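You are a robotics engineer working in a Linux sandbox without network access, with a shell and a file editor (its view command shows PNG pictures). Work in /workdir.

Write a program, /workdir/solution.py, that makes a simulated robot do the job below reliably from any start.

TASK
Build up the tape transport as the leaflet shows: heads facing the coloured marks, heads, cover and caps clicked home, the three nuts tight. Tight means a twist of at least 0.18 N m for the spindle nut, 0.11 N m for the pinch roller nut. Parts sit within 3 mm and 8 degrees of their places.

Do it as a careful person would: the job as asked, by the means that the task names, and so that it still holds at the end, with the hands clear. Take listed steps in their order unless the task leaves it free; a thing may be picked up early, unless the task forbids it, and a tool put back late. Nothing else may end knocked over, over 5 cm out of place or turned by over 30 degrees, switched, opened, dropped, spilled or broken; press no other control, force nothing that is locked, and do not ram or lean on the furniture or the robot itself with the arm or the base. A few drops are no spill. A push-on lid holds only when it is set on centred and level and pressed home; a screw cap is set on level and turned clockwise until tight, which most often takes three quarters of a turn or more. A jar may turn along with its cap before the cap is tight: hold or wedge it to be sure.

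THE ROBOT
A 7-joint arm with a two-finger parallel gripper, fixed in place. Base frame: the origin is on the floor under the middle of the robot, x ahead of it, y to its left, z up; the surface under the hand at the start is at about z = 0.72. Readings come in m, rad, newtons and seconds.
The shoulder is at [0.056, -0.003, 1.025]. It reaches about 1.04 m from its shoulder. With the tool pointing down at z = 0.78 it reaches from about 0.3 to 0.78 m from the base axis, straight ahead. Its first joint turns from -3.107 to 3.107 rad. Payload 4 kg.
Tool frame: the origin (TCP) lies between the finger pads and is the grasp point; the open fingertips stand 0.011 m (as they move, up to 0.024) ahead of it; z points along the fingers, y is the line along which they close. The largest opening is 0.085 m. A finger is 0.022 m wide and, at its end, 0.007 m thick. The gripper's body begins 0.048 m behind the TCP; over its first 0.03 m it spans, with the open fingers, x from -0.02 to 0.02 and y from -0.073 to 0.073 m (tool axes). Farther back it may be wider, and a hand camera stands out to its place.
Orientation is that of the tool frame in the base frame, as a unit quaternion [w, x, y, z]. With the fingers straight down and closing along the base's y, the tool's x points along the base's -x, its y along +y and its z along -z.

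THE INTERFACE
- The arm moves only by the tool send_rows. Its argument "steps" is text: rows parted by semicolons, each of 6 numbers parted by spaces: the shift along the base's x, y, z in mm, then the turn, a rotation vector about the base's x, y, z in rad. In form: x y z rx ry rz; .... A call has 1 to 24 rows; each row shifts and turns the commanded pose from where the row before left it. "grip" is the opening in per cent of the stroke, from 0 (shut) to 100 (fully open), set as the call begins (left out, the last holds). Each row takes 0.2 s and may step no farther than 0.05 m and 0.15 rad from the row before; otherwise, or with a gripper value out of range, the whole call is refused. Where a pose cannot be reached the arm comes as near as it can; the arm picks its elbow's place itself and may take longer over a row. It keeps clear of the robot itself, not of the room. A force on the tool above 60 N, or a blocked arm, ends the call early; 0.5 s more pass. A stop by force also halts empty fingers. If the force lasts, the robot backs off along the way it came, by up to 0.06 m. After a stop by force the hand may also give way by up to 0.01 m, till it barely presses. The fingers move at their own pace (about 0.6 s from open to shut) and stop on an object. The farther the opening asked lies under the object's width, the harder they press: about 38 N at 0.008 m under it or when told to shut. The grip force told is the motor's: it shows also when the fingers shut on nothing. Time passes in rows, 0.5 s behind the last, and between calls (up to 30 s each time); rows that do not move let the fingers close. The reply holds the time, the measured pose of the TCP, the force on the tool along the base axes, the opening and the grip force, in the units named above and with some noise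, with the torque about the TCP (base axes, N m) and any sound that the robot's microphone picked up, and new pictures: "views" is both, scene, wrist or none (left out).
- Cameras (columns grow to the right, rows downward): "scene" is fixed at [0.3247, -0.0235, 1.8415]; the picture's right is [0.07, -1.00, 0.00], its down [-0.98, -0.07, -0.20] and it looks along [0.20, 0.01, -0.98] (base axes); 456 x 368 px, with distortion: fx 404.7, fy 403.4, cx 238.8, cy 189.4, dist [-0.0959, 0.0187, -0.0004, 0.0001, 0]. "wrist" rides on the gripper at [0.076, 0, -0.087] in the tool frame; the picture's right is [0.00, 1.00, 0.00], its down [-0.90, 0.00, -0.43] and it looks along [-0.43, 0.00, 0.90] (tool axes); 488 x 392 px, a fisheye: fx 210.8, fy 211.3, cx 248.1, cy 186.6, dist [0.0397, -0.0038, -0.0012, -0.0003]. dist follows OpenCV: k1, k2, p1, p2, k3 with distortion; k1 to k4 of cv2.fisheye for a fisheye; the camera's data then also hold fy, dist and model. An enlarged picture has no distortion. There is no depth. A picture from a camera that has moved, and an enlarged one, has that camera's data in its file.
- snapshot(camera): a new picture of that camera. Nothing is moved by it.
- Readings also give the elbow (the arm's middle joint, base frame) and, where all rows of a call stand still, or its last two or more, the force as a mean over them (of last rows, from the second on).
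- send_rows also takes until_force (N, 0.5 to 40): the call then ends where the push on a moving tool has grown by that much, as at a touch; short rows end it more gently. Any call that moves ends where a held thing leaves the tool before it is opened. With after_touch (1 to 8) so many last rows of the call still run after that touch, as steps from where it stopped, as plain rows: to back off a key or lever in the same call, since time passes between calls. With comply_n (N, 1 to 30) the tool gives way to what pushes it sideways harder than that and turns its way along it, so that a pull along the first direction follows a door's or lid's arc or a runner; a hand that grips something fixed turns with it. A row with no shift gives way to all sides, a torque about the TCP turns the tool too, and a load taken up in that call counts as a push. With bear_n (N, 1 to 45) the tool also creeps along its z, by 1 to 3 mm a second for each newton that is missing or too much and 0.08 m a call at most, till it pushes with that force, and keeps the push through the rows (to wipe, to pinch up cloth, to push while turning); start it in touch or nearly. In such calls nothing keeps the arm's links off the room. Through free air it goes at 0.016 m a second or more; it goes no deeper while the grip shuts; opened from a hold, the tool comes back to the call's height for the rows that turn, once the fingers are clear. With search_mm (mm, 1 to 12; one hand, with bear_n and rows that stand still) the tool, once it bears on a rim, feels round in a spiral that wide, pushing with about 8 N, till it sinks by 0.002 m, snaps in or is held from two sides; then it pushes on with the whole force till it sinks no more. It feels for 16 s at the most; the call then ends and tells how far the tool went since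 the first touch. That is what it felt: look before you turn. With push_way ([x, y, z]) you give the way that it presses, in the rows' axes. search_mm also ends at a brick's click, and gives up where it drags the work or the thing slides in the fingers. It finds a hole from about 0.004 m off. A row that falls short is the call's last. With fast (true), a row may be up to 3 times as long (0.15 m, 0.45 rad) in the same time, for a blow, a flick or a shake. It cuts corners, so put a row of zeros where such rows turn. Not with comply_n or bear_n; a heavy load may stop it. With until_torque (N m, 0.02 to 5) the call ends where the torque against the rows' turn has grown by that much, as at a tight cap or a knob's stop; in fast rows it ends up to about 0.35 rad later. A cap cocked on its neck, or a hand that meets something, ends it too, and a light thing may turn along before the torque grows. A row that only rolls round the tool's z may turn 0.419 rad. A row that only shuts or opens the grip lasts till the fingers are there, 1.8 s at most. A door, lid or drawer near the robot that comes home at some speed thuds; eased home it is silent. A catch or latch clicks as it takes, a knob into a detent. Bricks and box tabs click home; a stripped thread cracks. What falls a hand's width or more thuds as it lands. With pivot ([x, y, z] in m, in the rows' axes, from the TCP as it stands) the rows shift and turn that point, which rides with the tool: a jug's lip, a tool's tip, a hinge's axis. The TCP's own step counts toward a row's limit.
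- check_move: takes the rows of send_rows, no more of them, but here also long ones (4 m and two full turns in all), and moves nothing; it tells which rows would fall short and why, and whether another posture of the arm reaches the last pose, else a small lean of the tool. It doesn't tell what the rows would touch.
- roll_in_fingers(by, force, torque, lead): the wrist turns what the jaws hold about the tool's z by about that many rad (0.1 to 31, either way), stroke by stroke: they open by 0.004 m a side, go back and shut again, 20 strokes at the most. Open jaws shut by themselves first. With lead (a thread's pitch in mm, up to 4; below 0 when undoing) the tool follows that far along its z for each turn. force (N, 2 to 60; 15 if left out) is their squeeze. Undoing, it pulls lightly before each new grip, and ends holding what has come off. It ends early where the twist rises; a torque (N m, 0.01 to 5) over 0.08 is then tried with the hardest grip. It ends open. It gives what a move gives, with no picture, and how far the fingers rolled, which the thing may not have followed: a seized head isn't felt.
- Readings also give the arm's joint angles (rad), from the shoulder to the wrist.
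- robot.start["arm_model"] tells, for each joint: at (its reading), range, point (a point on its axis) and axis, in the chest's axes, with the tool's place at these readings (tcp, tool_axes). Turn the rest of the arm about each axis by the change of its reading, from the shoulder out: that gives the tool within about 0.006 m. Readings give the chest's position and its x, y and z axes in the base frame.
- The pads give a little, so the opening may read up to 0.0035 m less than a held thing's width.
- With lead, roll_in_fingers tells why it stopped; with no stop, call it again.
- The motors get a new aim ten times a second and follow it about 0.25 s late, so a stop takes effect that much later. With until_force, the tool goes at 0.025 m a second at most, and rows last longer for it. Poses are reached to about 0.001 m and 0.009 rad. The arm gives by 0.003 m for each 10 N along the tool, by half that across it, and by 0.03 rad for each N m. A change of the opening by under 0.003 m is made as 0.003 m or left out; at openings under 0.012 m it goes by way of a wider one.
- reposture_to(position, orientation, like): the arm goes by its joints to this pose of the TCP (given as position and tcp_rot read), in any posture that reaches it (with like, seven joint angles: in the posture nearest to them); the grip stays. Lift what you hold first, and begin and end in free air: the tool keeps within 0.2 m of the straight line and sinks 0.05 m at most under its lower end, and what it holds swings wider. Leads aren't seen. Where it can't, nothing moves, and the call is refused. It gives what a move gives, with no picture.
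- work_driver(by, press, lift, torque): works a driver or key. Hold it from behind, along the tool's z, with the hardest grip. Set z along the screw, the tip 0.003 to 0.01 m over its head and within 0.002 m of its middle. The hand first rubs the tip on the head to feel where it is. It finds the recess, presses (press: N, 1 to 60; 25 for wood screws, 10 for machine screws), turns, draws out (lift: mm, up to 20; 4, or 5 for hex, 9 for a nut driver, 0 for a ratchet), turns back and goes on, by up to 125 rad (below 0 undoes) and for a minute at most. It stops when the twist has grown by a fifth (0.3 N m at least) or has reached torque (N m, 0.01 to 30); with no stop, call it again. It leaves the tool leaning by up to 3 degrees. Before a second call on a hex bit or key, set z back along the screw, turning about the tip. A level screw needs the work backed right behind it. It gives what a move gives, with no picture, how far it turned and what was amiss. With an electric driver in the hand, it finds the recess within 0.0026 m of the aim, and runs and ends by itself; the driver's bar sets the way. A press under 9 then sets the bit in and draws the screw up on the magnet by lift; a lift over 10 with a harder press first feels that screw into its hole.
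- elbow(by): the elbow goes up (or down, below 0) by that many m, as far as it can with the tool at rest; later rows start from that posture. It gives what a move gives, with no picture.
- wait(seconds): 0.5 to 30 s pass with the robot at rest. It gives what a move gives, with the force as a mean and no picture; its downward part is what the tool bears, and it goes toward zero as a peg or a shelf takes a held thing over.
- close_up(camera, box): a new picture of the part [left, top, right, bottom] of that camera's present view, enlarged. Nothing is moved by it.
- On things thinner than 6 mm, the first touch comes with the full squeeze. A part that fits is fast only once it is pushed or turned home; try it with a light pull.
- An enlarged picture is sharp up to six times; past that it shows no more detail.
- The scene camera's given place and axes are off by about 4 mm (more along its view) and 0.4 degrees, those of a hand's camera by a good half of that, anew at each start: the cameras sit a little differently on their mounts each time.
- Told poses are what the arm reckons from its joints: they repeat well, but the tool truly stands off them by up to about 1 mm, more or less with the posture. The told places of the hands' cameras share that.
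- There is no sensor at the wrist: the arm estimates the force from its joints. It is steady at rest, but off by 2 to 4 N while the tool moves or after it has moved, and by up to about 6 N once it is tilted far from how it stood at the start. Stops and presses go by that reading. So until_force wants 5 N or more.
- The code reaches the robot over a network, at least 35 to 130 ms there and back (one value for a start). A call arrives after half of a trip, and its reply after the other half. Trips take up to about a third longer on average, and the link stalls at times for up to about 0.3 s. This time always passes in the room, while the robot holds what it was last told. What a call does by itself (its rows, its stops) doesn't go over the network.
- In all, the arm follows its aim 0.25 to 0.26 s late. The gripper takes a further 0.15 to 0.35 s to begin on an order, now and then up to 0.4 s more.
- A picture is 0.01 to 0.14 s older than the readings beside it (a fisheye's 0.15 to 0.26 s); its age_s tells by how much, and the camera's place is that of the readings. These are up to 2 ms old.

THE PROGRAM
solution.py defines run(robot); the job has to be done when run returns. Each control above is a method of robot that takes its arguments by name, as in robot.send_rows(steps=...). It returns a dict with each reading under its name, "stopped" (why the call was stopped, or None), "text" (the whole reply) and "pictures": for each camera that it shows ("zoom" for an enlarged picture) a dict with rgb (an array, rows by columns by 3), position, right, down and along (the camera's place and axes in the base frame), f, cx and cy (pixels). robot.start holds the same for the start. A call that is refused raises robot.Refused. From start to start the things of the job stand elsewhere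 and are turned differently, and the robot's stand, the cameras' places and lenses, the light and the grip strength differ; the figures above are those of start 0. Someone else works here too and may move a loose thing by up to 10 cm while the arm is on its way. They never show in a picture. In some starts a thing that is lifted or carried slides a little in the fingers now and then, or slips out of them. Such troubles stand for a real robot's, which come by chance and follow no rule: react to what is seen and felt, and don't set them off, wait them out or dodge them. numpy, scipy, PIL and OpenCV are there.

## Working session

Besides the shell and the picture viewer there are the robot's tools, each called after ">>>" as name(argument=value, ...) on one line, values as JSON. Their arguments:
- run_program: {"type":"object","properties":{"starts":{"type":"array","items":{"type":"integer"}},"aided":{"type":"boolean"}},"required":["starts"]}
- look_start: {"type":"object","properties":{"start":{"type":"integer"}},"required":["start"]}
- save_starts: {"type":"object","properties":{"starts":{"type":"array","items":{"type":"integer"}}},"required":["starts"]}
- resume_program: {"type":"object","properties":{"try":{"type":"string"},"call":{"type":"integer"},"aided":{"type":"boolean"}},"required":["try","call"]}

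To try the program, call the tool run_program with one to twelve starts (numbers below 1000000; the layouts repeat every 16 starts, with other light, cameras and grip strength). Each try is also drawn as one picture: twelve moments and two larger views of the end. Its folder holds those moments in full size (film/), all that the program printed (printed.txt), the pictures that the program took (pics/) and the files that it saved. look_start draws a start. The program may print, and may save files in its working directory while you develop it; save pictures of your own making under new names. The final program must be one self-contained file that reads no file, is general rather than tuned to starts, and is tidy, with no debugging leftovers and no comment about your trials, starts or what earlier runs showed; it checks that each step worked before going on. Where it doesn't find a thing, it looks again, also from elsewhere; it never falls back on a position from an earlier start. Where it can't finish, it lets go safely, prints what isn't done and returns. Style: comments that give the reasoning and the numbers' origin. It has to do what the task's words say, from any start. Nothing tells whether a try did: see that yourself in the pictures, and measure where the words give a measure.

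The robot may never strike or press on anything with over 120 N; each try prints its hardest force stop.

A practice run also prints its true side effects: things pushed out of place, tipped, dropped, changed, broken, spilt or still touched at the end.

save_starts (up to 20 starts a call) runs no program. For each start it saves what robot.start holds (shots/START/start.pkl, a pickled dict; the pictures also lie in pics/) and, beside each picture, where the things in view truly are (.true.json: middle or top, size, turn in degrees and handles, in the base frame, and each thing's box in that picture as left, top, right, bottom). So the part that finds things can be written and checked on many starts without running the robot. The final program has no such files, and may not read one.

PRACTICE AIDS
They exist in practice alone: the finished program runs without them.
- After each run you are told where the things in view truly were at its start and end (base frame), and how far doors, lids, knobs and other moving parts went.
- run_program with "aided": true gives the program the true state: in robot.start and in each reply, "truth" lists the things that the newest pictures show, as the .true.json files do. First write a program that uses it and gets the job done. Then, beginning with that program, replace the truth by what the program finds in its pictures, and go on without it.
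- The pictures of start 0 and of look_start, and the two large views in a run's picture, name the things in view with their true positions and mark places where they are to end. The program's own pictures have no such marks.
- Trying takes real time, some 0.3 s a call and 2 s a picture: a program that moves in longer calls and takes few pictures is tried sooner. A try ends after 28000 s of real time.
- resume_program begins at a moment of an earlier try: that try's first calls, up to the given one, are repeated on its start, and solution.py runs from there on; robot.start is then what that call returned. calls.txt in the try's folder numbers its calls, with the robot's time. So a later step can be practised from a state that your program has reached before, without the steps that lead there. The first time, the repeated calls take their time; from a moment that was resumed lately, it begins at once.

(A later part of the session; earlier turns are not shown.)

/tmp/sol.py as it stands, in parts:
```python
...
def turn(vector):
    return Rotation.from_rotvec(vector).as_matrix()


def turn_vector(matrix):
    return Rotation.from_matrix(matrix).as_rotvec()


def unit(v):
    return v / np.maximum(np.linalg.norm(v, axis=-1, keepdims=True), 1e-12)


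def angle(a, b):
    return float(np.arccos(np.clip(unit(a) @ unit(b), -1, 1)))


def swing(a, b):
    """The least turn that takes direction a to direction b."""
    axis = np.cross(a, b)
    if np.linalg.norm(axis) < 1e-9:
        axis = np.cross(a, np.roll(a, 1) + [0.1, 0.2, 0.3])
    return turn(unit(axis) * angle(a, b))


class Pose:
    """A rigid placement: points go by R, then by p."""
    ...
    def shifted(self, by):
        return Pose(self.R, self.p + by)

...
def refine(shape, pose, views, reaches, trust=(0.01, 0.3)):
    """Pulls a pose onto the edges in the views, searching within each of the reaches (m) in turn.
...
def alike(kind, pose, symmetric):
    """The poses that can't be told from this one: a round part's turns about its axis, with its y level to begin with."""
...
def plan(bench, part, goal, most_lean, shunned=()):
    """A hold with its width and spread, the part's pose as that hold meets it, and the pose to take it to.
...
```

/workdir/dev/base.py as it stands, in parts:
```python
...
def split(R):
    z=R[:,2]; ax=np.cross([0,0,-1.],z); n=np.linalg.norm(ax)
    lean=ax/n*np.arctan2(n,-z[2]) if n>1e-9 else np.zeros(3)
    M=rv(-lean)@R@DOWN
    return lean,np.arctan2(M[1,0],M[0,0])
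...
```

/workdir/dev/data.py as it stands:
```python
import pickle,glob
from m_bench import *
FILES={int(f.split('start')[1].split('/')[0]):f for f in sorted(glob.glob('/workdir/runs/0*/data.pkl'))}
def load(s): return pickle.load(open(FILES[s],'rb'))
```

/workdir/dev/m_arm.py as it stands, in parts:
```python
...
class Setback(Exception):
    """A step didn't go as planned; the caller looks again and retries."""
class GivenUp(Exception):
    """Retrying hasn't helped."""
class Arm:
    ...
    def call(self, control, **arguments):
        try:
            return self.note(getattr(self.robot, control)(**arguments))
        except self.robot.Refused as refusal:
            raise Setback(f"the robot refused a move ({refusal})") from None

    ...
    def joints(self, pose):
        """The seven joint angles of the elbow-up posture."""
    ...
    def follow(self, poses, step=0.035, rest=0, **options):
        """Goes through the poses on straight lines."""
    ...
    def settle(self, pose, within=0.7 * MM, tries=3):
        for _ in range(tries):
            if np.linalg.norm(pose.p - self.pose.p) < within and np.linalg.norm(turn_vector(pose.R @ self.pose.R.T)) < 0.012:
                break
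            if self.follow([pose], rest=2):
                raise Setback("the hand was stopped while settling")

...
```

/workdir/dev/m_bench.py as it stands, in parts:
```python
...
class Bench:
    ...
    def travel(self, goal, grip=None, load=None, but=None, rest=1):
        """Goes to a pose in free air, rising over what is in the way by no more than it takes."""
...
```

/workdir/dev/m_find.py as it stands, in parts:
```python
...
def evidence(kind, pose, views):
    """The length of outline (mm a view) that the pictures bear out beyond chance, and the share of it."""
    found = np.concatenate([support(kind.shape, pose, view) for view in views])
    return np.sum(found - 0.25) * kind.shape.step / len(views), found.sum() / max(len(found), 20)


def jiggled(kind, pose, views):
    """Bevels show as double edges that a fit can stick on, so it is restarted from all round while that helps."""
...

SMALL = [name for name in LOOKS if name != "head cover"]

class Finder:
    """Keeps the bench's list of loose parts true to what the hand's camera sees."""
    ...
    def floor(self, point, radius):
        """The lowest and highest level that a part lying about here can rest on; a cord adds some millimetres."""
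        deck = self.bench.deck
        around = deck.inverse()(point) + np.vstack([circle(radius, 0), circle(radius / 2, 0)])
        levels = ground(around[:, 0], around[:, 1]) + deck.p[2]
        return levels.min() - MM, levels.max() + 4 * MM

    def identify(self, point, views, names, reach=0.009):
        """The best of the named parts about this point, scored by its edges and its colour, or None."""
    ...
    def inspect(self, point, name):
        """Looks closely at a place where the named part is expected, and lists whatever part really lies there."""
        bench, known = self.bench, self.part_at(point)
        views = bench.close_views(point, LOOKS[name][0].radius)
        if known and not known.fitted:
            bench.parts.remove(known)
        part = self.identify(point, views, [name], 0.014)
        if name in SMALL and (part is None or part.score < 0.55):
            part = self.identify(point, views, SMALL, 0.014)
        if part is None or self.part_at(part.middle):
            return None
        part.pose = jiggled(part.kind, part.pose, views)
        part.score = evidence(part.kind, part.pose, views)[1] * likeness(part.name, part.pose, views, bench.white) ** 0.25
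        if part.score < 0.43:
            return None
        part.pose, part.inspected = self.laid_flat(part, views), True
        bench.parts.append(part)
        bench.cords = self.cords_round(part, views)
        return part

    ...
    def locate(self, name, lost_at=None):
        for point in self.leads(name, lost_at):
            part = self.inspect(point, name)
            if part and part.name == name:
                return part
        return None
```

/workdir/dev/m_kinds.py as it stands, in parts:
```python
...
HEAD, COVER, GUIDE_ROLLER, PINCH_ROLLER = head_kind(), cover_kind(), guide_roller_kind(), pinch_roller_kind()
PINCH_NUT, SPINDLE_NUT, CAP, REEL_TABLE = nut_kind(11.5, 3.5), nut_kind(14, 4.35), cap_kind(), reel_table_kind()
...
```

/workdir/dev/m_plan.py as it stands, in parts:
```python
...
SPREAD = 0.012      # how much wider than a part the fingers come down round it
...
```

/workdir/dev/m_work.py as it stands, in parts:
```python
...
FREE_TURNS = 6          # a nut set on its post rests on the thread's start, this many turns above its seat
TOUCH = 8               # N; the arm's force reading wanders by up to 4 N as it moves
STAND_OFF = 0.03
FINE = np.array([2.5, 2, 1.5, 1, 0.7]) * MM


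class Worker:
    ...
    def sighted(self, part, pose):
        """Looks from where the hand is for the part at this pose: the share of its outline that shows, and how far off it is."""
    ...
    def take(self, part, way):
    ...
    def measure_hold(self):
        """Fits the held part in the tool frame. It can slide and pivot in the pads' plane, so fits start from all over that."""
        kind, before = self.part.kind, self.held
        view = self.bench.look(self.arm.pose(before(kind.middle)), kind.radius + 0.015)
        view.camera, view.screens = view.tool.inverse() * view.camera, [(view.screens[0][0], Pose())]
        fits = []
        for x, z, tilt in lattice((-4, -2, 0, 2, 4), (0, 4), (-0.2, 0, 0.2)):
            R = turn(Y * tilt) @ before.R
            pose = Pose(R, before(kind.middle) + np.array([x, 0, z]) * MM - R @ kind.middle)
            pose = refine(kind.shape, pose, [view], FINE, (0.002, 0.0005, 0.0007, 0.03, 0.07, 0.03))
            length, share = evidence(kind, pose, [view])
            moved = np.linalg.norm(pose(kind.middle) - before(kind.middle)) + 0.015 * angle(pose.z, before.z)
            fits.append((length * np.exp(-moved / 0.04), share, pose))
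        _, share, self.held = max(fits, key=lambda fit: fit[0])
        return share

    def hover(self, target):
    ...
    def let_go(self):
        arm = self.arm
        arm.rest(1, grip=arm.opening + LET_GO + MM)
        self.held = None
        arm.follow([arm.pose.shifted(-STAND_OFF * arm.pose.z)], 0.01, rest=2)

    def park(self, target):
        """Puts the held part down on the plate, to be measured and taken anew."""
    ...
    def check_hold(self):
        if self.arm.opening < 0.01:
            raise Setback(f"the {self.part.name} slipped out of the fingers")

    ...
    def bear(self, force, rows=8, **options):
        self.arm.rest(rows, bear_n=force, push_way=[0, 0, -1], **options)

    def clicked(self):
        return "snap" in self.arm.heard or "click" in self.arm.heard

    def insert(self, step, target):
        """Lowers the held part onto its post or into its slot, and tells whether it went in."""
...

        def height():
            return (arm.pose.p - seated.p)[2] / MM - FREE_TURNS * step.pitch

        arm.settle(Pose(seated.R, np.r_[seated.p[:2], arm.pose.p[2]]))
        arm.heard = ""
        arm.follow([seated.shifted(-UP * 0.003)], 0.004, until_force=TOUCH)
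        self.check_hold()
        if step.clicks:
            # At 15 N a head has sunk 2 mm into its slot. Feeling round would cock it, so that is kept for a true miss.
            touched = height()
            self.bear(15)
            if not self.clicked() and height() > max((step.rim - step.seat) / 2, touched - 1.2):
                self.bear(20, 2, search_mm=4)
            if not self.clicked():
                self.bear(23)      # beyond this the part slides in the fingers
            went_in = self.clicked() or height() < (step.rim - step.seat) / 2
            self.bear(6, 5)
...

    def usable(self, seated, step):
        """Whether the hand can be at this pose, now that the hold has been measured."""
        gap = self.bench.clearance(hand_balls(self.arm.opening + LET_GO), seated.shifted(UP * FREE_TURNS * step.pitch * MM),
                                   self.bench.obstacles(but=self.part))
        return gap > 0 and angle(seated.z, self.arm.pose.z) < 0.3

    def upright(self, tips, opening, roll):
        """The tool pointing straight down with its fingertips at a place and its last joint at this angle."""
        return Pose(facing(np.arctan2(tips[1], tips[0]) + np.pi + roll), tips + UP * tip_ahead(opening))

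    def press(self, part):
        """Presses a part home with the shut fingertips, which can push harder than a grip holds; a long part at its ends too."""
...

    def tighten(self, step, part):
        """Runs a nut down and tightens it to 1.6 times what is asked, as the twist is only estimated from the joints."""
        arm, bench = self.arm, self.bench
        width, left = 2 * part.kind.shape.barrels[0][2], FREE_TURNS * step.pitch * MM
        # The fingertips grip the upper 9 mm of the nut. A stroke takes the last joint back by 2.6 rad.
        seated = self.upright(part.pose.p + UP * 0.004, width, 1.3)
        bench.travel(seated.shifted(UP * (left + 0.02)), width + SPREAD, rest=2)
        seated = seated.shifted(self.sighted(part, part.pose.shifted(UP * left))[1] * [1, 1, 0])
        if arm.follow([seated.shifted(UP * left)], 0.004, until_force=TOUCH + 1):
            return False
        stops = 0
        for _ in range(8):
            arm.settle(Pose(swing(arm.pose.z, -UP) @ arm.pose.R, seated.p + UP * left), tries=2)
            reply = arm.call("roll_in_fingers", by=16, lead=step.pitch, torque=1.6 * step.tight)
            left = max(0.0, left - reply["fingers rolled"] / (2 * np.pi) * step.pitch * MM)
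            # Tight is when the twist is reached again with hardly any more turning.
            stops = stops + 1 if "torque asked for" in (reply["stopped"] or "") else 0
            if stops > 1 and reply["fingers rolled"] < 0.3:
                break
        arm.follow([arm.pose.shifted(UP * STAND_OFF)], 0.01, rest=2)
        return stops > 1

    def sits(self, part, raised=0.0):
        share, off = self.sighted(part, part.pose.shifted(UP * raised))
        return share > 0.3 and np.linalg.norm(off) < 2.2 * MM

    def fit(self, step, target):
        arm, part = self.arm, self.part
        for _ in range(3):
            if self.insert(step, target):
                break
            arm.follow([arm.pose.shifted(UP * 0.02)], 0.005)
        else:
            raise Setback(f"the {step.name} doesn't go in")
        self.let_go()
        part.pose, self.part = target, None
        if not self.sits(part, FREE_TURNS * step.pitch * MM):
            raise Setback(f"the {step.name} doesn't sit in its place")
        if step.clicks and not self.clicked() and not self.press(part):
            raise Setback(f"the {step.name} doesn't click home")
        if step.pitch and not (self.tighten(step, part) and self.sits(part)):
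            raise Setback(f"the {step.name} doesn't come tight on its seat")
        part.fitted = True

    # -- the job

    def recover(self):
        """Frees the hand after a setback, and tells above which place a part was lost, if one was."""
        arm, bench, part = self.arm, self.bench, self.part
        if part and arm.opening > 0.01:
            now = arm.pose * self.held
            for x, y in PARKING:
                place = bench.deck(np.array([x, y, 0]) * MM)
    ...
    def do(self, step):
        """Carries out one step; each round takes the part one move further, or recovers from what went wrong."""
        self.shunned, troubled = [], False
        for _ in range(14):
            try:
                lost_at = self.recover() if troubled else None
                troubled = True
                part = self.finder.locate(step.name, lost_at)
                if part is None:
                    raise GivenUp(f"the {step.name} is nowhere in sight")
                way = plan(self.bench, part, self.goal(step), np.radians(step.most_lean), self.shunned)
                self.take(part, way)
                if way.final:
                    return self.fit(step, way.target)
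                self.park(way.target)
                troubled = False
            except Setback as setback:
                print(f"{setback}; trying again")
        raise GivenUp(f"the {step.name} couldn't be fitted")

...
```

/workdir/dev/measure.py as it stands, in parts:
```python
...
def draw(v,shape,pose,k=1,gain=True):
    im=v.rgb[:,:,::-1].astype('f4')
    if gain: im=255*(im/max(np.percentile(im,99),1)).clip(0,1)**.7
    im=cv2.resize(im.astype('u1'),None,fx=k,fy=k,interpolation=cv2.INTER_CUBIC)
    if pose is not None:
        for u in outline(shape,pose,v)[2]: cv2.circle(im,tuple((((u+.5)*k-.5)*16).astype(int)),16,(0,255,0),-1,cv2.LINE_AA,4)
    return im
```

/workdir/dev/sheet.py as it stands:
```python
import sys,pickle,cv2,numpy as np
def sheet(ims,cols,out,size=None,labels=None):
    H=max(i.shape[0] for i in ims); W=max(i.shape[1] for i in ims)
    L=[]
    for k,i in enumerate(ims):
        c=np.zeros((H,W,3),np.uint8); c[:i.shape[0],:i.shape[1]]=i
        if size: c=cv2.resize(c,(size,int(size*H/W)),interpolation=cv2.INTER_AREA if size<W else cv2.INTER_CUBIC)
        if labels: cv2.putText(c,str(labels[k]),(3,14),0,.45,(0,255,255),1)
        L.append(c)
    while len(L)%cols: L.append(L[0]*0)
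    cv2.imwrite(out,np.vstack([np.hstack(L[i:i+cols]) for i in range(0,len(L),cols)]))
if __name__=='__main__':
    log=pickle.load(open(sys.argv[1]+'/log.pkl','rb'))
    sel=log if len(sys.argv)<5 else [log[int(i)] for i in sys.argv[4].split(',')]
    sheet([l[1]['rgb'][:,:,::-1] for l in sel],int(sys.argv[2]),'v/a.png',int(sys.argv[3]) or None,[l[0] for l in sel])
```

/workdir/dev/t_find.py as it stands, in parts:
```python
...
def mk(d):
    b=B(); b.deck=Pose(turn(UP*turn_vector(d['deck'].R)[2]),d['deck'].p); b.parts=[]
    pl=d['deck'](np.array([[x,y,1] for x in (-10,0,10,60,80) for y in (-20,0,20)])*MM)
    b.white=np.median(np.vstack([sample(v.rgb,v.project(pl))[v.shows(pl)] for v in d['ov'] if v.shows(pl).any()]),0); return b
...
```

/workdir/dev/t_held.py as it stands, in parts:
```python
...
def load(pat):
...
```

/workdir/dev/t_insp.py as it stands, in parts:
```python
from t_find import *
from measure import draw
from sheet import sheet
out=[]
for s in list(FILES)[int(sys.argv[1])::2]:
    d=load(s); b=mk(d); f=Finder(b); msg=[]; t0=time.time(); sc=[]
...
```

View /workdir/v/a.png

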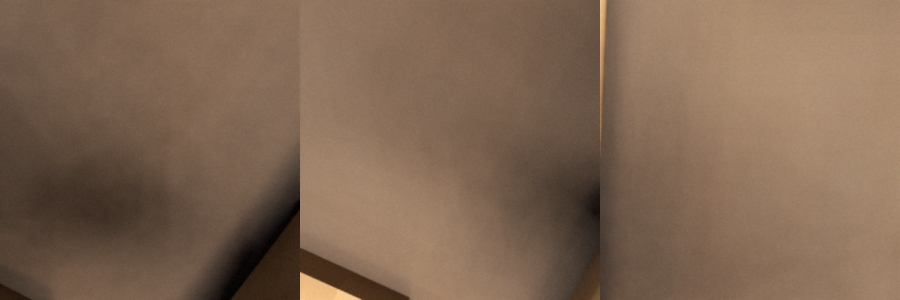

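```bash
cd /workdir/dev; python - <<'EOF'
s=open('m_work.py').read()
def rep(a,b,cnt=1):
    global s
    assert s.count(a)>=1,a
    s=s.replace(a,b)
rep('''        _, share, self.held = max(fits, key=lambda fit: fit[0])
        return share
''','''        _, share, pose = max(fits, key=lambda fit: fit[0])
        # Bevels make a part look farther off than it is, by 0.8 mm and a head by 2.5 mm. Its distance is poorly seen in
        # any case, so it counts in full only where the part has plainly slid.
        moved, sight = pose(kind.middle) - before(kind.middle), unit(before(kind.middle) - view.camera.p)
        farther = moved @ sight
        if np.linalg.norm(moved - farther * sight) < 2 * MM:
            bias, weight = (2.5, 0.3) if kind is HEAD else (0.8, 0.3 if kind is COVER else 0.7)
            pose = pose.shifted(sight * (weight * (farther - bias * MM) - farther))
        self.held = pose
        return share
''')
i=s.index('        if step.clicks:\n            # At 15 N'); j=s.index('    def usable(')
s=s[:i]+'''        touched, depth = height(), step.rim - step.seat
        if not step.clicks:
            if touched > 1.5:
                self.bear(10, 2, search_mm=4)
            self.check_hold()
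            return height() < 2.5
        # A head that has found its slot sinks 2 mm at 15 N, and feeling round would cock it. A cap that has missed its
        # post would tip over in the fingers at that force, so it is felt in at once.
        if self.part.kind is not CAP or touched < depth / 2:
            self.bear(15)
        if not self.clicked() and height() > max(depth / 2, touched - 1.2):
            self.bear(15 if self.part.kind is CAP else 20, 2, search_mm=4)
        if not self.clicked() and height() < touched - 1.2 + depth * (touched < depth / 2):
            self.bear(23)      # beyond this the part slides in the fingers
        left = height()
        self.bear(6, 5)
        self.check_hold()
        if self.clicked():
            return left < depth - 1
        return left < depth / 2 and self.measure_hold() > 0.3 and angle((arm.pose * self.held).z, UP) < 0.15

'''+s[j:]
rep('''        if not self.clicked() and height() < touched - 1.2 + depth * (touched < depth / 2):''','''        if not self.clicked() and height() < max(depth / 2, touched - 1.2):''')
i=s.index('    def tighten(');j=s.index('    # -- the job')
s=s[:i]+'''    def tighten(self, step, part):
        """Runs a nut down and tightens it to 1.6 times what is asked, as the twist is only estimated from the joints."""
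        arm, bench = self.arm, self.bench
        width, seat = 2 * part.kind.shape.barrels[0][2], self.goal(step).p[2]
        left = max(0.0, part.pose.p[2] - seat)
        # The fingertips grip the upper 9 mm of the nut. A stroke takes the last joint back by 2.6 rad.
        seated = self.upright(np.r_[part.pose.p[:2], seat + 0.004], width, 1.3)
        bench.travel(seated.shifted(UP * (left + 0.02)), width + SPREAD, rest=2)
        seated = seated.shifted(self.sighted(part, part.pose)[1] * [1, 1, 0])
        if arm.follow([seated.shifted(UP * left)], 0.004, until_force=TOUCH + 1):
            return False
        stops = 0
        for _ in range(8):
            arm.settle(Pose(swing(arm.pose.z, -UP) @ arm.pose.R, seated.p + UP * left), tries=2)
            reply = arm.call("roll_in_fingers", by=16, lead=step.pitch, torque=1.6 * step.tight)
            left = max(0.0, left - reply["fingers rolled"] / (2 * np.pi) * step.pitch * MM)
            # Tight is when the twist is reached again with hardly any more turning.
            stops = stops + 1 if "torque asked for" in (reply["stopped"] or "") else 0
            if stops > 1 and reply["fingers rolled"] < 0.3:
                break
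        part.pose = Pose(part.pose.R, np.r_[part.pose.p[:2], seat])
        arm.follow([arm.pose.shifted(UP * STAND_OFF)], 0.01, rest=2)
        return stops > 1

    def sits(self, part):
        share, off = self.sighted(part, part.pose)
        return share > 0.3 and np.linalg.norm(off) < 2.2 * MM

    def fit(self, step, target):
        arm, part = self.arm, self.part
        for _ in range(3):
            if self.insert(step, target):
                break
            arm.follow([arm.pose.shifted(UP * 0.02)], 0.005)
        else:
            raise Setback(f"the {step.name} doesn't go in")
        self.let_go()
        part.pose, self.part = target.shifted(UP * FREE_TURNS * step.pitch * MM), None
        if not self.sits(part):
            raise Setback(f"the {step.name} doesn't sit in its place")

    def secure(self, step, part):
        if step.clicks and not self.clicked() and not self.press(part):
            raise Setback(f"the {step.name} doesn't click home")
        if step.pitch and not (self.tighten(step, part) and self.sits(part)):
            raise Setback(f"the {step.name} doesn't come tight on its seat")
        part.fitted = True

    def in_place(self, step, part):
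        """Whether a part that has been measured from close by is on its post or in its slot, the right way round."""
        goal, kind = self.goal(step), part.kind
        off = part.middle - goal(kind.middle)
        turned = min(np.linalg.norm(turn_vector(pose.R @ goal.R.T)) for pose in alike(kind, part.pose, kind.symmetric))
        return np.linalg.norm(off[:2]) < 2 * MM and off[2] < (3 + FREE_TURNS * step.pitch) * MM and turned < 0.13

'''+s[j:]
i=s.index('        self.shunned, troubled = [], False');j=s.index('            except Setback as setback:\n                print(f"{setback}; trying again")\n        raise GivenUp(f"the {step.name} couldn')
s=s[:i]+'''        self.shunned, self.arm.heard, troubled, second_looks = [], "", False, 0
        for _ in range(14):
            try:
                lost_at = self.recover() if troubled else None
                troubled = True
                part = self.finder.locate(step.name, lost_at)
                if part is None:
                    raise GivenUp(f"the {step.name} is nowhere in sight")
                if second_looks < 2 and self.in_place(step, part):
                    second_looks += 1
                    return self.secure(step, part)
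                way = plan(self.bench, part, self.goal(step), np.radians(step.most_lean), self.shunned)
                self.take(part, way)
                if way.final:
                    self.fit(step, way.target)
                    return self.secure(step, part)
                self.park(way.target)
                troubled = False
'''+s[j:]
open('m_work.py','w').write(s)

s=open('m_find.py').read()
rep('''        return levels.min() - MM, levels.max() + 4 * MM
''','''        tops = [part.pose(part.kind.shape.points)[:, 2].max() for part in self.bench.parts
                if part.fitted and np.linalg.norm((part.pose(part.kind.shape.points) - point)[:, :2], axis=1).min() < radius / 2]
        return levels.min() - MM, max(levels.max(), *tops, 0) + 4 * MM
''')
rep('''can rest on; a cord adds some millimetres."""''','''can rest on, be it on a fitted one or a cord."""''')
rep('''        part.pose = jiggled(part.kind, part.pose, views)
''','''        # A head's front is told from its back mainly by its tab, which is 1.5 mm off its body's middle, so both are tried.
        turned = [Pose(turn(UP * np.pi), (x * MM, 0, 0)) for x in (0, 3)] if part.kind is HEAD else []
        poses = [part.pose] + [refine(HEAD.shape, part.pose * way, views, FINE, (0.003, 0.1)) for way in turned]
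        part.pose = max((jiggled(part.kind, pose, views) for pose in poses), key=lambda pose: evidence(part.kind, pose, views)[0])
''')
rep('''SMALL = [name''','''FINE = np.array([2.5, 2, 1.5, 1, 0.7]) * MM
SMALL = [name''')
open('m_find.py','w').write(s)
s=open('m_work.py').read()
rep('FINE = np.array([2.5, 2, 1.5, 1, 0.7]) * MM\n','')
open('m_work.py','w').write(s)
EOF
cat > t_sum.py <<'EOF'
"""one line per run: rounds per step, setbacks"""
import sys,glob,re
for fn in sorted((f for p in sys.argv[1:] for f in glob.glob(f'/workdir/runs/{p}/log.txt'))):
    o=''
    for l in open(fn):
        if l.startswith('# CHECK'): o+=' '
        if l.startswith('# plan'): o+=('F' if 'True' in l else 'p')+('^' if 'sp24' in l else '')
        if l.startswith('# PRESS'): o+='P'
        if l.startswith('# PRINT'):
            for k,c in (('left the tool','SLIP'),('slipped','SLIP'),('come up','UP'),('where it was','MOVED'),('width of','WIDTH'),('met some','MET'),('too far','SHIFT'),('go in','NOGO'),('sit in','SIT'),('click','CLICK'),('tight','TIGHT'),('no way','NOWAY'),('Stopped','STOP'),('built up','OK'),('Not seen','AMISS'),('arrive','ARRIVE'),('','?')):
                if k in l: o+=f'[{c}]'; break
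    print(fn.split('/')[3],o)
EOF
python t_sum.py '02[12]_*'; python t_insp.py 0 > /tmp/a0 & python t_insp.py 1 > /tmp/a1; wait; cat /tmp/a0 /tmp/a1 | cut -c1-200
```

```text
021_start0  ppF pF ppF F F F FF F F F F F F F
021_start1  p^p^pFpF pF pF FP pF F F F F F F F pF F
022_start2  pF pF F F F F F F FP[CLICK]F [STOP]
022_start3  pF F[SLIP]ppF pF F F F F F F F F pF F F[OK]
022_start5  pF F p[SLIP]ppF F^[UP]F^ F F F F F[SLIP]F F F F F F[OK]
022_start7  pF pF pF F^ F F F F F F F F F F[OK]
1 25 []
10 26 ['head cover> e6 tilt 83/0 s0.45']
14 27 ['reel table> e1 tilt 3/0 s0.56']
8 24 []
19 27 ['reel table> e1 tilt 23/24 s0.49']
22 24 []
28 28 ['reel table> e1 tilt 0/0 s0.51', 'reel table> e1 tilt 23/23 s0.52']
31 23 []
0 31 ['guide roller> e1 tilt 2/0 s0.59', 'NONE erase head', 'reel table> e1 tilt 0/0 s0.52']
11 24 []
7 23 ['reel table> e1 tilt 3/0 s0.58']
18 30 ['record head> e2 tilt 91/90 s0.50', 'reel table> e3 tilt 2/0 s0.53']
20 28 ['play head> e1 tilt 90/90 s0.48']
25 27 ['reel table> e1 tilt 3/0 s0.55', 'reel table> e2 tilt 3/0 s0.54']
29 28 ['reel table> e2 tilt 2/0 s0.54']
```

```bash
cd /workdir/dev; cat > /tmp/t.py <<'EOF'
import sys; sys.path.insert(0,'/workdir/dev')
from t_find import *
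from measure import draw
from sheet import sheet
d=load(10); b=mk(d); f=Finder(b); out=[]
for tr,cv in d['close']:
    if tr['name']=='head cover':
        print(tr)
        for k in range(8):
            np.random.seed(k); pt=np.array(tr['centre'])+np.random.randn(3)*.003; b.parts=[]; b.close_views=lambda p,r:cv
            p=f.inspect(pt,'head cover'); print(p and (round(p.score,2),(p.middle-tr['centre']).round(3),p.pose.R[2].round(2),np.round(evidence(COVER,p.pose,cv),2)))
            if p and (k==0 or (p.pose.z[2]<.5)!=(z0<.5)) and len(out)<6: out+=[draw(v,p.kind.shape,p.pose) for v in cv]
            if k==0: z0=p.pose.z[2]
sheet(out,3,'/workdir/v/a.png',330)
EOF
python /tmp/t.py
```

```text
{'name': 'head cover', 'centre': [0.718, 0.491, 0.746], 'size': [0.116, 0.038, 0.029], 'yaw': -87.0, 'tilt': 0, 'foot_top_z': [0.732, 0.761]}
(np.float64(0.69), array([-0.001, -0.001,  0.001]), array([0., 0., 1.]), array([235.57,   0.64]))
(np.float64(0.68), array([-0.001, -0.001,  0.001]), array([0., 0., 1.]), array([235.58,   0.64]))
(np.float64(0.69), array([-0.001, -0.001,  0.001]), array([0., 0., 1.]), array([235.58,   0.64]))
(np.float64(0.69), array([-0.001, -0.001,  0.001]), array([0., 0., 1.]), array([235.57,   0.64]))
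(np.float64(0.69), array([-0.001, -0.001,  0.001]), array([0., 0., 1.]), array([235.57,   0.64]))
(np.float64(0.69), array([-0.001, -0.001,  0.001]), array([0., 0., 1.]), array([235.57,   0.64]))
(np.float64(0.69), array([-0.001, -0.001,  0.001]), array([0., 0., 1.]), array([235.59,   0.64]))
(np.float64(0.69), array([-0.001, -0.001,  0.001]), array([0., 0., 1.]), array([235.55,   0.64]))
```

View /workdir/v/a.png

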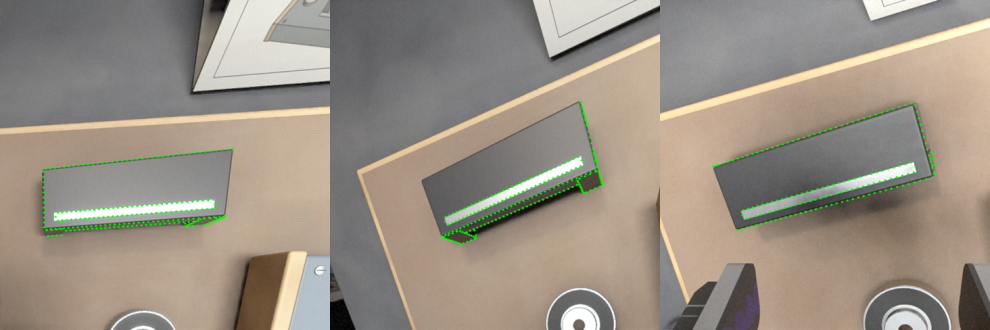

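```bash
cd /workdir/dev; cat > t_cov2.py <<'EOF'
from t_find import *
for s in list(FILES)[int(sys.argv[1])::2]:
  d=load(s); b=mk(d); f=Finder(b); o=[]; t0=time.time()
  for tr,cv in d['close']:
    if tr['name']=='head cover':
        for k in range(8):
            np.random.seed(k+s*10); off=np.random.randn(3)*.004; pt=np.array(tr['centre'])+off; b.parts=[]; b.close_views=lambda p,r:cv
            p=f.inspect(pt,'head cover')
            if not p or np.linalg.norm(p.middle-tr['centre'])>.003 or p.pose.z[2]<.9: o.append(((off*1000).round().tolist(),p and round(float(p.score),2)))
            else: sc=p.score
  print(s,round(time.time()-t0),round(sc,2),o)
EOF
python t_cov2.py 0 > /tmp/a0 & python t_cov2.py 1 > /tmp/a1; wait; cat /tmp/a0 /tmp/a1 | cut -c1-200
```

```text
1 15 0.6 []
10 17 0.69 []
14 14 0.72 []
8 22 0.64 []
19 18 0.52 []
22 16 0.66 []
28 16 0.66 []
31 16 0.62 []
0 15 0.63 []
11 14 0.8 []
7 14 0.77 []
18 15 0.77 [([-4.0, 1.0, -4.0], 0.69), ([-4.0, 0.0, -8.0], 0.69), ([1.0, -1.0, -0.0], 0.69), ([-0.0, 4.0, 1.0], 0.69), ([0.0, -3.0, -2.0], 0.69), ([0.0, -4.0, 7.0], 0.69), ([8.0, 2.0, 5.0], 0.69), ([5
20 15 0.56 []
25 16 0.61 []
29 17 0.64 []
```

```bash
cd /workdir/dev; python - <<'EOF'
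s=open('m_find.py').read()
a='''        if name in SMALL and (part is None or part.score < 0.55):
            part = self.identify(point, views, SMALL, 0.014)
'''
b='''        if part is None or part.score < 0.55:
            second = self.identify(point, views, SMALL, 0.014) if name in SMALL else self.identify(point, views, [name], 0.03)
            part = second if name in SMALL or part is None or (second and second.score > part.score) else part
'''
assert a in s; open('m_find.py','w').write(s.replace(a,b))
EOF
python -c "import m_work"
```

```text
(no output)
```

>>> run_program(starts=[4,6,8,9,10,12,14,15], aided=true)

```text
start 4: the program ran to its end; ended at 1443 s after 525 calls; force stops 0; side effects: none; picture: runs/023_start4/film.png
truly, at the start (base frame, m): reel table middle [0.766, 0.466, 0.74], turned 150.0 degrees; guide roller middle [0.603, -0.02, 0.74], turned -90.0 degrees; reel table middle [0.706, 0.564, 0.74], turned -92.0 degrees; guide roller middle [0.749, -0.153, 0.74], turned -72.0 degrees; pinch roller middle [0.616, -0.202, 0.736], turned -151.0 degrees; erase head middle [0.731, 0.064, 0.741], turned -53.0 degrees; record head middle [0.524, -0.178, 0.741], turned -74.0 degrees; play head middle [0.71, 0.164, 0.741], turned 82.0 degrees; head cover middle [0.643, 0.434, 0.746], turned 40.0 degrees; spindle nut middle [0.551, 0.432, 0.738], turned 119.0 degrees; roller cap middle [0.422, -0.07, 0.726], turned 85.0 degrees; spindle nut middle [0.482, 0.542, 0.738], turned 83.0 degrees; roller cap middle [0.484, -0.015, 0.738], turned 89.0 degrees; pinch roller nut middle [0.557, -0.084, 0.738], turned -172.0 degrees; tape transport middle [0.573, 0.19, 0.767], turned -90.0 degrees; brown work board middle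 [0.613, 0.19, 0.731], turned -90.0 degrees
truly, at the end (base frame, m): reel table middle [0.625, 0.272, 0.784], turned 109.0 degrees; guide roller middle [0.537, 0.064, 0.784], turned -72.0 degrees; reel table middle [0.625, 0.108, 0.784], turned -140.0 degrees; guide roller middle [0.523, 0.314, 0.784], turned -29.0 degrees; pinch roller middle [0.499, 0.12, 0.784], turned -118.0 degrees; head cover middle [0.517, 0.212, 0.795], turned -90.0 degrees; spindle nut middle [0.625, 0.108, 0.798], turned 72.0 degrees; roller cap middle [0.537, 0.064, 0.798], turned 131.0 degrees; spindle nut middle [0.625, 0.272, 0.798], turned 44.0 degrees; roller cap middle [0.523, 0.314, 0.798], turned 152.0 degrees; pinch roller nut middle [0.499, 0.12, 0.799], turned 177.0 degrees; tape transport middle [0.573, 0.19, 0.767], turned -90.0 degrees; brown work board middle [0.613, 0.19, 0.731], turned -90.0 degrees; tape transport leaflet middle [0.886, 0.19, 0.853], turned -90.0 degrees
The tape transport is built up.

start 6: the program ran to its end; ended at 1427 s after 514 calls; force stops 0; side effects: none; picture: runs/023_start6/film.png
truly, at the start (base frame, m): reel table middle [0.613, 0.268, 0.74], turned -90.0 degrees; guide roller middle [0.632, -0.249, 0.74], turned 170.0 degrees; reel table middle [0.616, 0.436, 0.735], turned 112.0 degrees; guide roller middle [0.72, -0.327, 0.74], turned 0.0 degrees; pinch roller middle [0.653, -0.332, 0.74], turned -116.0 degrees; erase head middle [0.763, -0.192, 0.741], turned -135.0 degrees; record head middle [0.75, -0.259, 0.741], turned -90.0 degrees; play head middle [0.618, -0.182, 0.741], turned 46.0 degrees; head cover middle [0.689, 0.279, 0.746], turned -81.0 degrees; spindle nut middle [0.414, 0.237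, 0.727], turned 108.0 degrees; roller cap middle [0.485, -0.173, 0.738], turned 32.0 degrees; spindle nut middle [0.578, 0.36, 0.738], turned 102.0 degrees; roller cap middle [0.376, -0.251, 0.726], turned 87.0 degrees; pinch roller nut middle [0.521, -0.276, 0.738], turned 170.0 degrees; tape transport middle [0.573, 0.04, 0.767], turned -90.0 degrees; brown work board middle [0.613, 0.04, 0.731], turned -90.0 degrees
truly, at the end (base frame, m): reel table middle [0.626, 0.122, 0.784], turned 170.0 degrees; guide roller middle [0.537, -0.086, 0.784], turned -168.0 degrees; reel table middle [0.625, -0.042, 0.784], turned 21.0 degrees; guide roller middle [0.523, 0.164, 0.784], turned 52.0 degrees; pinch roller middle [0.499, -0.03, 0.784], turned -2.0 degrees; head cover middle [0.517, 0.062, 0.795], turned -90.0 degrees; spindle nut middle [0.625, -0.042, 0.798], turned 35.0 degrees; roller cap middle [0.537, -0.086, 0.798], turned 42.0 degrees; spindle nut middle [0.625, 0.122, 0.798], turned 62.0 degrees; roller cap middle [0.523, 0.164, 0.798], turned 158.0 degrees; pinch roller nut middle [0.499, -0.03, 0.799], turned -173.0 degrees; tape transport middle [0.573, 0.04, 0.767], turned -90.0 degrees; brown work board middle [0.613, 0.04, 0.731], turned -90.0 degrees; tape transport leaflet middle [0.886, 0.04, 0.853], turned -90.0 degrees; red synthesiser plug middle [0.491, -0.364, 0.727], turned -90.0 degrees
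The tape transport is built up.

start 8: the program ran to its end; ended at 1511 s after 586 calls; force stops 0; side effects: none; picture: runs/023_start8/film.png
truly, at the start (base frame, m): reel table middle [0.604, 0.425, 0.739], turned 58.0 degrees; guide roller middle [0.603, -0.17, 0.74], turned -90.0 degrees; reel table middle [0.456, 0.436, 0.735], turned -140.0 degrees; guide roller middle [0.596, -0.279, 0.74], turned 10.0 degrees; pinch roller middle [0.693, -0.337, 0.74], turned -127.0 degrees; erase head middle [0.643, -0.162, 0.741], turned -162.0 degrees; record head middle [0.748, -0.293, 0.741], turned -82.0 degrees; play head middle [0.714, -0.025, 0.741], turned -128.0 degrees; head cover middle [0.709, 0.379, 0.746], turned -78.0 degrees; spindle nut middle [0.401, 0.248, 0.727], turned 14.0 degrees; roller cap middle [0.396, -0.168, 0.726], turned -160.0 degrees; spindle nut middle [0.586, 0.25, 0.738], turned 175.0 degrees; roller cap middle [0.528, -0.281, 0.738], turned -34.0 degrees; pinch roller nut middle [0.444, -0.26, 0.732], turned -160.0 degrees; tape transport middle [0.573, 0.04, 0.767], turned -90.0 degrees; brown work board middle [0.613, 0.04, 0.731], turned -90.0 degrees
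truly, at the end (base frame, m): reel table middle [0.625, -0.043, 0.784], turned -3.0 degrees; guide roller middle [0.537, -0.087, 0.784], turned -62.0 degrees; reel table middle [0.625, 0.121, 0.784], turned 149.0 degrees; guide roller middle [0.523, 0.163, 0.784], turned 54.0 degrees; pinch roller middle [0.499, -0.031, 0.784], turned -25.0 degrees; head cover middle [0.517, 0.062, 0.795], turned -90.0 degrees; spindle nut middle [0.625, -0.042, 0.798], turned -36.0 degrees; roller cap middle [0.537, -0.086, 0.798], turned -176.0 degrees; spindle nut middle [0.625, 0.122, 0.798], turned 134.0 degrees; roller cap middle [0.523, 0.164, 0.798], turned 11.0 degrees; pinch roller nut middle [0.499, -0.03, 0.799], turned 120.0 degrees; tape transport middle [0.573, 0.04, 0.767], turned -90.0 degrees; brown work board middle [0.613, 0.04, 0.731], turned -90.0 degrees; tape transport leaflet middle [0.886, 0.04, 0.853], turned -90.0 degrees; red synthesiser plug middle [0.491, -0.364, 0.727], turned -90.0 degrees
what the fingers shut on hasn't the width of the erase head; trying again
no way to get hold of the erase head; trying again
the reel table isn't where it was; trying again
The tape transport is built up.

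start 9: the program ran to its end; ended at 1566 s after 601 calls; force stops 0; side effects: none; picture: runs/023_start9/film.png
truly, at the start (base frame, m): reel table middle [0.613, 0.368, 0.74], turned -90.0 degrees; guide roller middle [0.599, -0.202, 0.74], turned 15.0 degrees; reel table middle [0.58, 0.515, 0.74], turned 116.0 degrees; guide roller middle [0.733, -0.143, 0.74], turned 164.0 degrees; pinch roller middle [0.759, -0.202, 0.74], turned -14.0 degrees; erase head middle [0.758, -0.054, 0.741], turned -107.0 degrees; record head middle [0.715, -0.227, 0.741], turned -102.0 degrees; play head middle [0.734, -0.003, 0.741], turned -50.0 degrees; head cover middle [0.708, 0.472, 0.746], turned 55.0 degrees; spindle nut middle [0.462, 0.388, 0.738], turned -112.0 degrees; roller cap middle [0.481, -0.063, 0.738], turned 142.0 degrees; spindle nut middle [0.486, 0.46, 0.738], turned 32.0 degrees; roller cap middle [0.491, -0.128, 0.738], turned 22.0 degrees; pinch roller nut middle [0.548, -0.14, 0.738], turned 102.0 degrees
truly, at the end (base frame, m): reel table middle [0.625, 0.222, 0.784], turned -101.0 degrees; guide roller middle [0.523, 0.264, 0.784], turned 71.0 degrees; reel table middle [0.625, 0.058, 0.784], turned 91.0 degrees; guide roller middle [0.537, 0.014, 0.784], turned 176.0 degrees; pinch roller middle [0.499, 0.07, 0.784], turned 40.0 degrees; head cover middle [0.517, 0.162, 0.795], turned -90.0 degrees; spindle nut middle [0.625, 0.058, 0.798], turned 157.0 degrees; roller cap middle [0.537, 0.014, 0.798], turned -179.0 degrees; spindle nut middle [0.625, 0.222, 0.798], turned -7.0 degrees; roller cap middle [0.523, 0.264, 0.798], turned 74.0 degrees; pinch roller nut middle [0.499, 0.07, 0.799], turned 123.0 degrees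; tape transport middle [0.573, 0.14, 0.767], turned -90.0 degrees; brown work board middle [0.613, 0.14, 0.731], turned -90.0 degrees; tape transport leaflet middle [0.886, 0.14, 0.853], turned -90.0 degrees; red synthesiser plug middle [0.491, -0.264, 0.727], turned -90.0 degrees
The tape transport is built up.

start 10: the program ran to its end; ended at 1467 s after 560 calls; force stops 0; side effects: none; picture: runs/023_start10/film.png
truly, at the start (base frame, m): reel table middle [0.613, 0.468, 0.74], turned -90.0 degrees; guide roller middle [0.667, -0.153, 0.732], turned -146.0 degrees; reel table middle [0.606, 0.631, 0.736], turned -39.0 degrees; guide roller middle [0.796, -0.111, 0.732], turned -93.0 degrees; pinch roller middle [0.552, -0.148, 0.738], turned -100.0 degrees; erase head middle [0.717, 0.217, 0.741], turned -12.0 degrees; record head middle [0.625, -0.096, 0.741], turned -147.0 degrees; play head middle [0.74, 0.056, 0.741], turned -47.0 degrees; head cover middle [0.718, 0.491, 0.746], turned -87.0 degrees; spindle nut middle [0.445, 0.461, 0.734], turned -78.0 degrees; roller cap middle [0.47, -0.034, 0.738], turned -75.0 degrees; spindle nut middle [0.49, 0.578, 0.738], turned -173.0 degrees; roller cap middle [0.44, -0.106, 0.726], turned -113.0 degrees; pinch roller nut middle [0.524, 0.004, 0.738], turned 55.0 degrees; red synthesiser plug middle [0.491, -0.164, 0.727], turned -90.0 degrees; red synthesiser plug middle [0.491, -0.206, 0.727], turned -90.0 degrees
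truly, at the end (base frame, m): reel table middle [0.625, 0.321, 0.784], turned -140.0 degrees; guide roller middle [0.523, 0.363, 0.784], turned 154.0 degrees; reel table middle [0.625, 0.157, 0.784], turned 11.0 degrees; guide roller middle [0.537, 0.113, 0.784], turned -169.0 degrees; pinch roller middle [0.499, 0.17, 0.784], turned 18.0 degrees; head cover middle [0.517, 0.262, 0.795], turned -90.0 degrees; spindle nut middle [0.625, 0.158, 0.798], turned 102.0 degrees; roller cap middle [0.523, 0.364, 0.798], turned -36.0 degrees; spindle nut middle [0.625, 0.322, 0.798], turned 146.0 degrees; roller cap middle [0.537, 0.114, 0.798], turned -97.0 degrees; pinch roller nut middle [0.499, 0.17, 0.799], turned 74.0 degrees; tape transport middle [0.573, 0.24, 0.767], turned -90.0 degrees; brown work board middle [0.613, 0.24, 0.731], turned -90.0 degrees; tape transport leaflet middle [0.886, 0.24, 0.853], turned -90.0 degrees; red synthesiser plug middle [0.491, -0.164, 0.727], turned -90.0 degrees
The tape transport is built up.

start 12: the program ran to its end; ended at 1457 s after 563 calls; force stops 0; side effects: none; picture: runs/023_start12/film.png
truly, at the start (base frame, m): reel table middle [0.64, 0.358, 0.74], turned 143.0 degrees; guide roller middle [0.603, -0.07, 0.74], turned -90.0 degrees; reel table middle [0.669, 0.527, 0.738], turned -175.0 degrees; guide roller middle [0.73, -0.191, 0.74], turned -39.0 degrees; pinch roller middle [0.629, -0.15, 0.74], turned 111.0 degrees; erase head middle [0.76, -0.018, 0.741], turned 97.0 degrees; record head middle [0.465, -0.236, 0.741], turned -87.0 degrees; play head middle [0.795, -0.131, 0.731], turned -2.0 degrees; head cover middle [0.779, 0.426, 0.744], turned 161.0 degrees; spindle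 nut middle [0.55, 0.378, 0.738], turned -5.0 degrees; roller cap middle [0.335, -0.135, 0.726], turned 30.0 degrees; spindle nut middle [0.44, 0.491, 0.732], turned 44.0 degrees; roller cap middle [0.44, -0.17, 0.726], turned 110.0 degrees; pinch roller nut middle [0.378, -0.084, 0.727], turned 174.0 degrees; tape transport middle [0.573, 0.14, 0.767], turned -90.0 degrees; brown work board middle [0.613, 0.14, 0.731], turned -90.0 degrees
truly, at the end (base frame, m): reel table middle [0.625, 0.222, 0.784], turned 124.0 degrees; guide roller middle [0.537, 0.014, 0.784], turned -63.0 degrees; reel table middle [0.625, 0.058, 0.784], turned -131.0 degrees; guide roller middle [0.523, 0.264, 0.784], turned 13.0 degrees; pinch roller middle [0.498, 0.07, 0.784], turned 152.0 degrees; head cover middle [0.517, 0.162, 0.795], turned -90.0 degrees; spindle nut middle [0.625, 0.222, 0.798], turned -36.0 degrees; roller cap middle [0.537, 0.014, 0.798], turned 53.0 degrees; spindle nut middle [0.625, 0.058, 0.798], turned -150.0 degrees; roller cap middle [0.523, 0.264, 0.798], turned 147.0 degrees; pinch roller nut middle [0.499, 0.07, 0.799], turned -175.0 degrees; tape transport middle [0.573, 0.14, 0.767], turned -90.0 degrees; brown work board middle [0.613, 0.14, 0.731], turned -90.0 degrees; tape transport leaflet middle [0.886, 0.14, 0.853], turned -90.0 degrees; red synthesiser plug middle [0.491, -0.264, 0.727], turned -90.0 degrees
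The tape transport is built up.

start 14: the program ran to its end; ended at 1358 s after 483 calls; force stops 0; side effects: none; picture: runs/023_start14/film.png
truly, at the start (base frame, m): reel table middle [0.613, 0.468, 0.74], turned -90.0 degrees; guide roller middle [0.599, -0.15, 0.734], turned -60.0 degrees; reel table middle [0.626, 0.596, 0.74], turned 115.0 degrees; guide roller middle [0.541, -0.15, 0.734], turned -27.0 degrees; pinch roller middle [0.655, -0.153, 0.735], turned -125.0 degrees; erase head middle [0.75, -0.009, 0.741], turned -140.0 degrees; record head middle [0.748, -0.089, 0.741], turned -103.0 degrees; play head middle [0.659, -0.006, 0.741], turned 7.0 degrees; head cover middle [0.714, 0.487, 0.746], turned 136.0 degrees; spindle nut middle [0.547, 0.498, 0.738], turned -39.0 degrees; roller cap middle [0.481, -0.114, 0.738], turned -6.0 degrees; spindle nut middle [0.56, 0.559, 0.738], turned -89.0 degrees; roller cap middle [0.462, 0.042, 0.738], turned 87.0 degrees; pinch roller nut middle [0.56, 0.028, 0.738], turned -77.0 degrees; tape transport middle [0.573, 0.24, 0.767], turned -90.0 degrees; brown work board middle [0.613, 0.24, 0.731], turned -90.0 degrees
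truly, at the end (base frame, m): reel table middle [0.625, 0.158, 0.784], turned -113.0 degrees; guide roller middle [0.537, 0.114, 0.784], turned -109.0 degrees; reel table middle [0.626, 0.322, 0.784], turned 90.0 degrees; guide roller middle [0.524, 0.364, 0.784], turned 113.0 degrees; pinch roller middle [0.499, 0.17, 0.784], turned -76.0 degrees; head cover middle [0.517, 0.262, 0.795], turned -90.0 degrees; spindle nut middle [0.625, 0.322, 0.798], turned -75.0 degrees; roller cap middle [0.523, 0.364, 0.798], turned 43.0 degrees; spindle nut middle [0.625, 0.158, 0.798], turned -136.0 degrees; roller cap middle [0.537, 0.114, 0.798], turned 74.0 degrees; pinch roller nut middle [0.499, 0.17, 0.799], turned -59.0 degrees; tape transport middle [0.573, 0.24, 0.767], turned -90.0 degrees; brown work board middle [0.613, 0.24, 0.731], turned -90.0 degrees; tape transport leaflet middle [0.886, 0.24, 0.853], turned -90.0 degrees; red synthesiser plug middle [0.491, -0.164, 0.727], turned -90.0 degrees
The tape transport is built up.

start 15: the program ran to its end; ended at 1415 s after 541 calls; force stops 0; side effects: none; picture: runs/023_start15/film.png
truly, at the start (base frame, m): reel table middle [0.663, 0.368, 0.74], turned -90.0 degrees; guide roller middle [0.646, -0.117, 0.74], turned -93.0 degrees; reel table middle [0.648, 0.471, 0.74], turned 46.0 degrees; guide roller middle [0.668, -0.206, 0.74], turned -135.0 degrees; pinch roller middle [0.786, -0.147, 0.74], turned -59.0 degrees; erase head middle [0.711, -0.051, 0.741], turned -24.0 degrees; record head middle [0.557, -0.249, 0.736], turned -90.0 degrees; play head middle [0.768, -0.044, 0.741], turned 97.0 degrees; head cover middle [0.839, 0.433, 0.743], turned 8.0 degrees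; spindle nut middle [0.515, 0.384, 0.738], turned -134.0 degrees; roller cap middle [0.489, -0.18, 0.726], turned 58.0 degrees; spindle nut middle [0.492, 0.493, 0.733], turned -131.0 degrees; roller cap middle [0.507, -0.102, 0.738], turned -58.0 degrees; pinch roller nut middle [0.608, -0.184, 0.738], turned -53.0 degrees; tape transport middle [0.623, 0.14, 0.767], turned -90.0 degrees; red synthesiser plug middle [0.541, -0.266, 0.727], turned -90.0 degrees
truly, at the end (base frame, m): reel table middle [0.675, 0.221, 0.784], turned -101.0 degrees; guide roller middle [0.587, 0.013, 0.784], turned -81.0 degrees; reel table middle [0.675, 0.057, 0.784], turned 15.0 degrees; guide roller middle [0.573, 0.263, 0.784], turned -77.0 degrees; pinch roller middle [0.549, 0.069, 0.784], turned -10.0 degrees; head cover middle [0.567, 0.162, 0.795], turned -90.0 degrees; spindle nut middle [0.675, 0.222, 0.798], turned 178.0 degrees; roller cap middle [0.573, 0.264, 0.798], turned 93.0 degrees; spindle nut middle [0.675, 0.058, 0.798], turned -158.0 degrees; roller cap middle [0.587, 0.014, 0.798], turned -46.0 degrees; pinch roller nut middle [0.549, 0.07, 0.799], turned -29.0 degrees; tape transport middle [0.623, 0.14, 0.767], turned -90.0 degrees; brown work board middle [0.663, 0.14, 0.731], turned -90.0 degrees; tape transport leaflet middle [0.936, 0.14, 0.853], turned -90.0 degrees; red synthesiser plug middle [0.541, -0.267, 0.727], turned -90.0 degrees
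no way to get hold of the head cover; trying again
The tape transport is built up.
```

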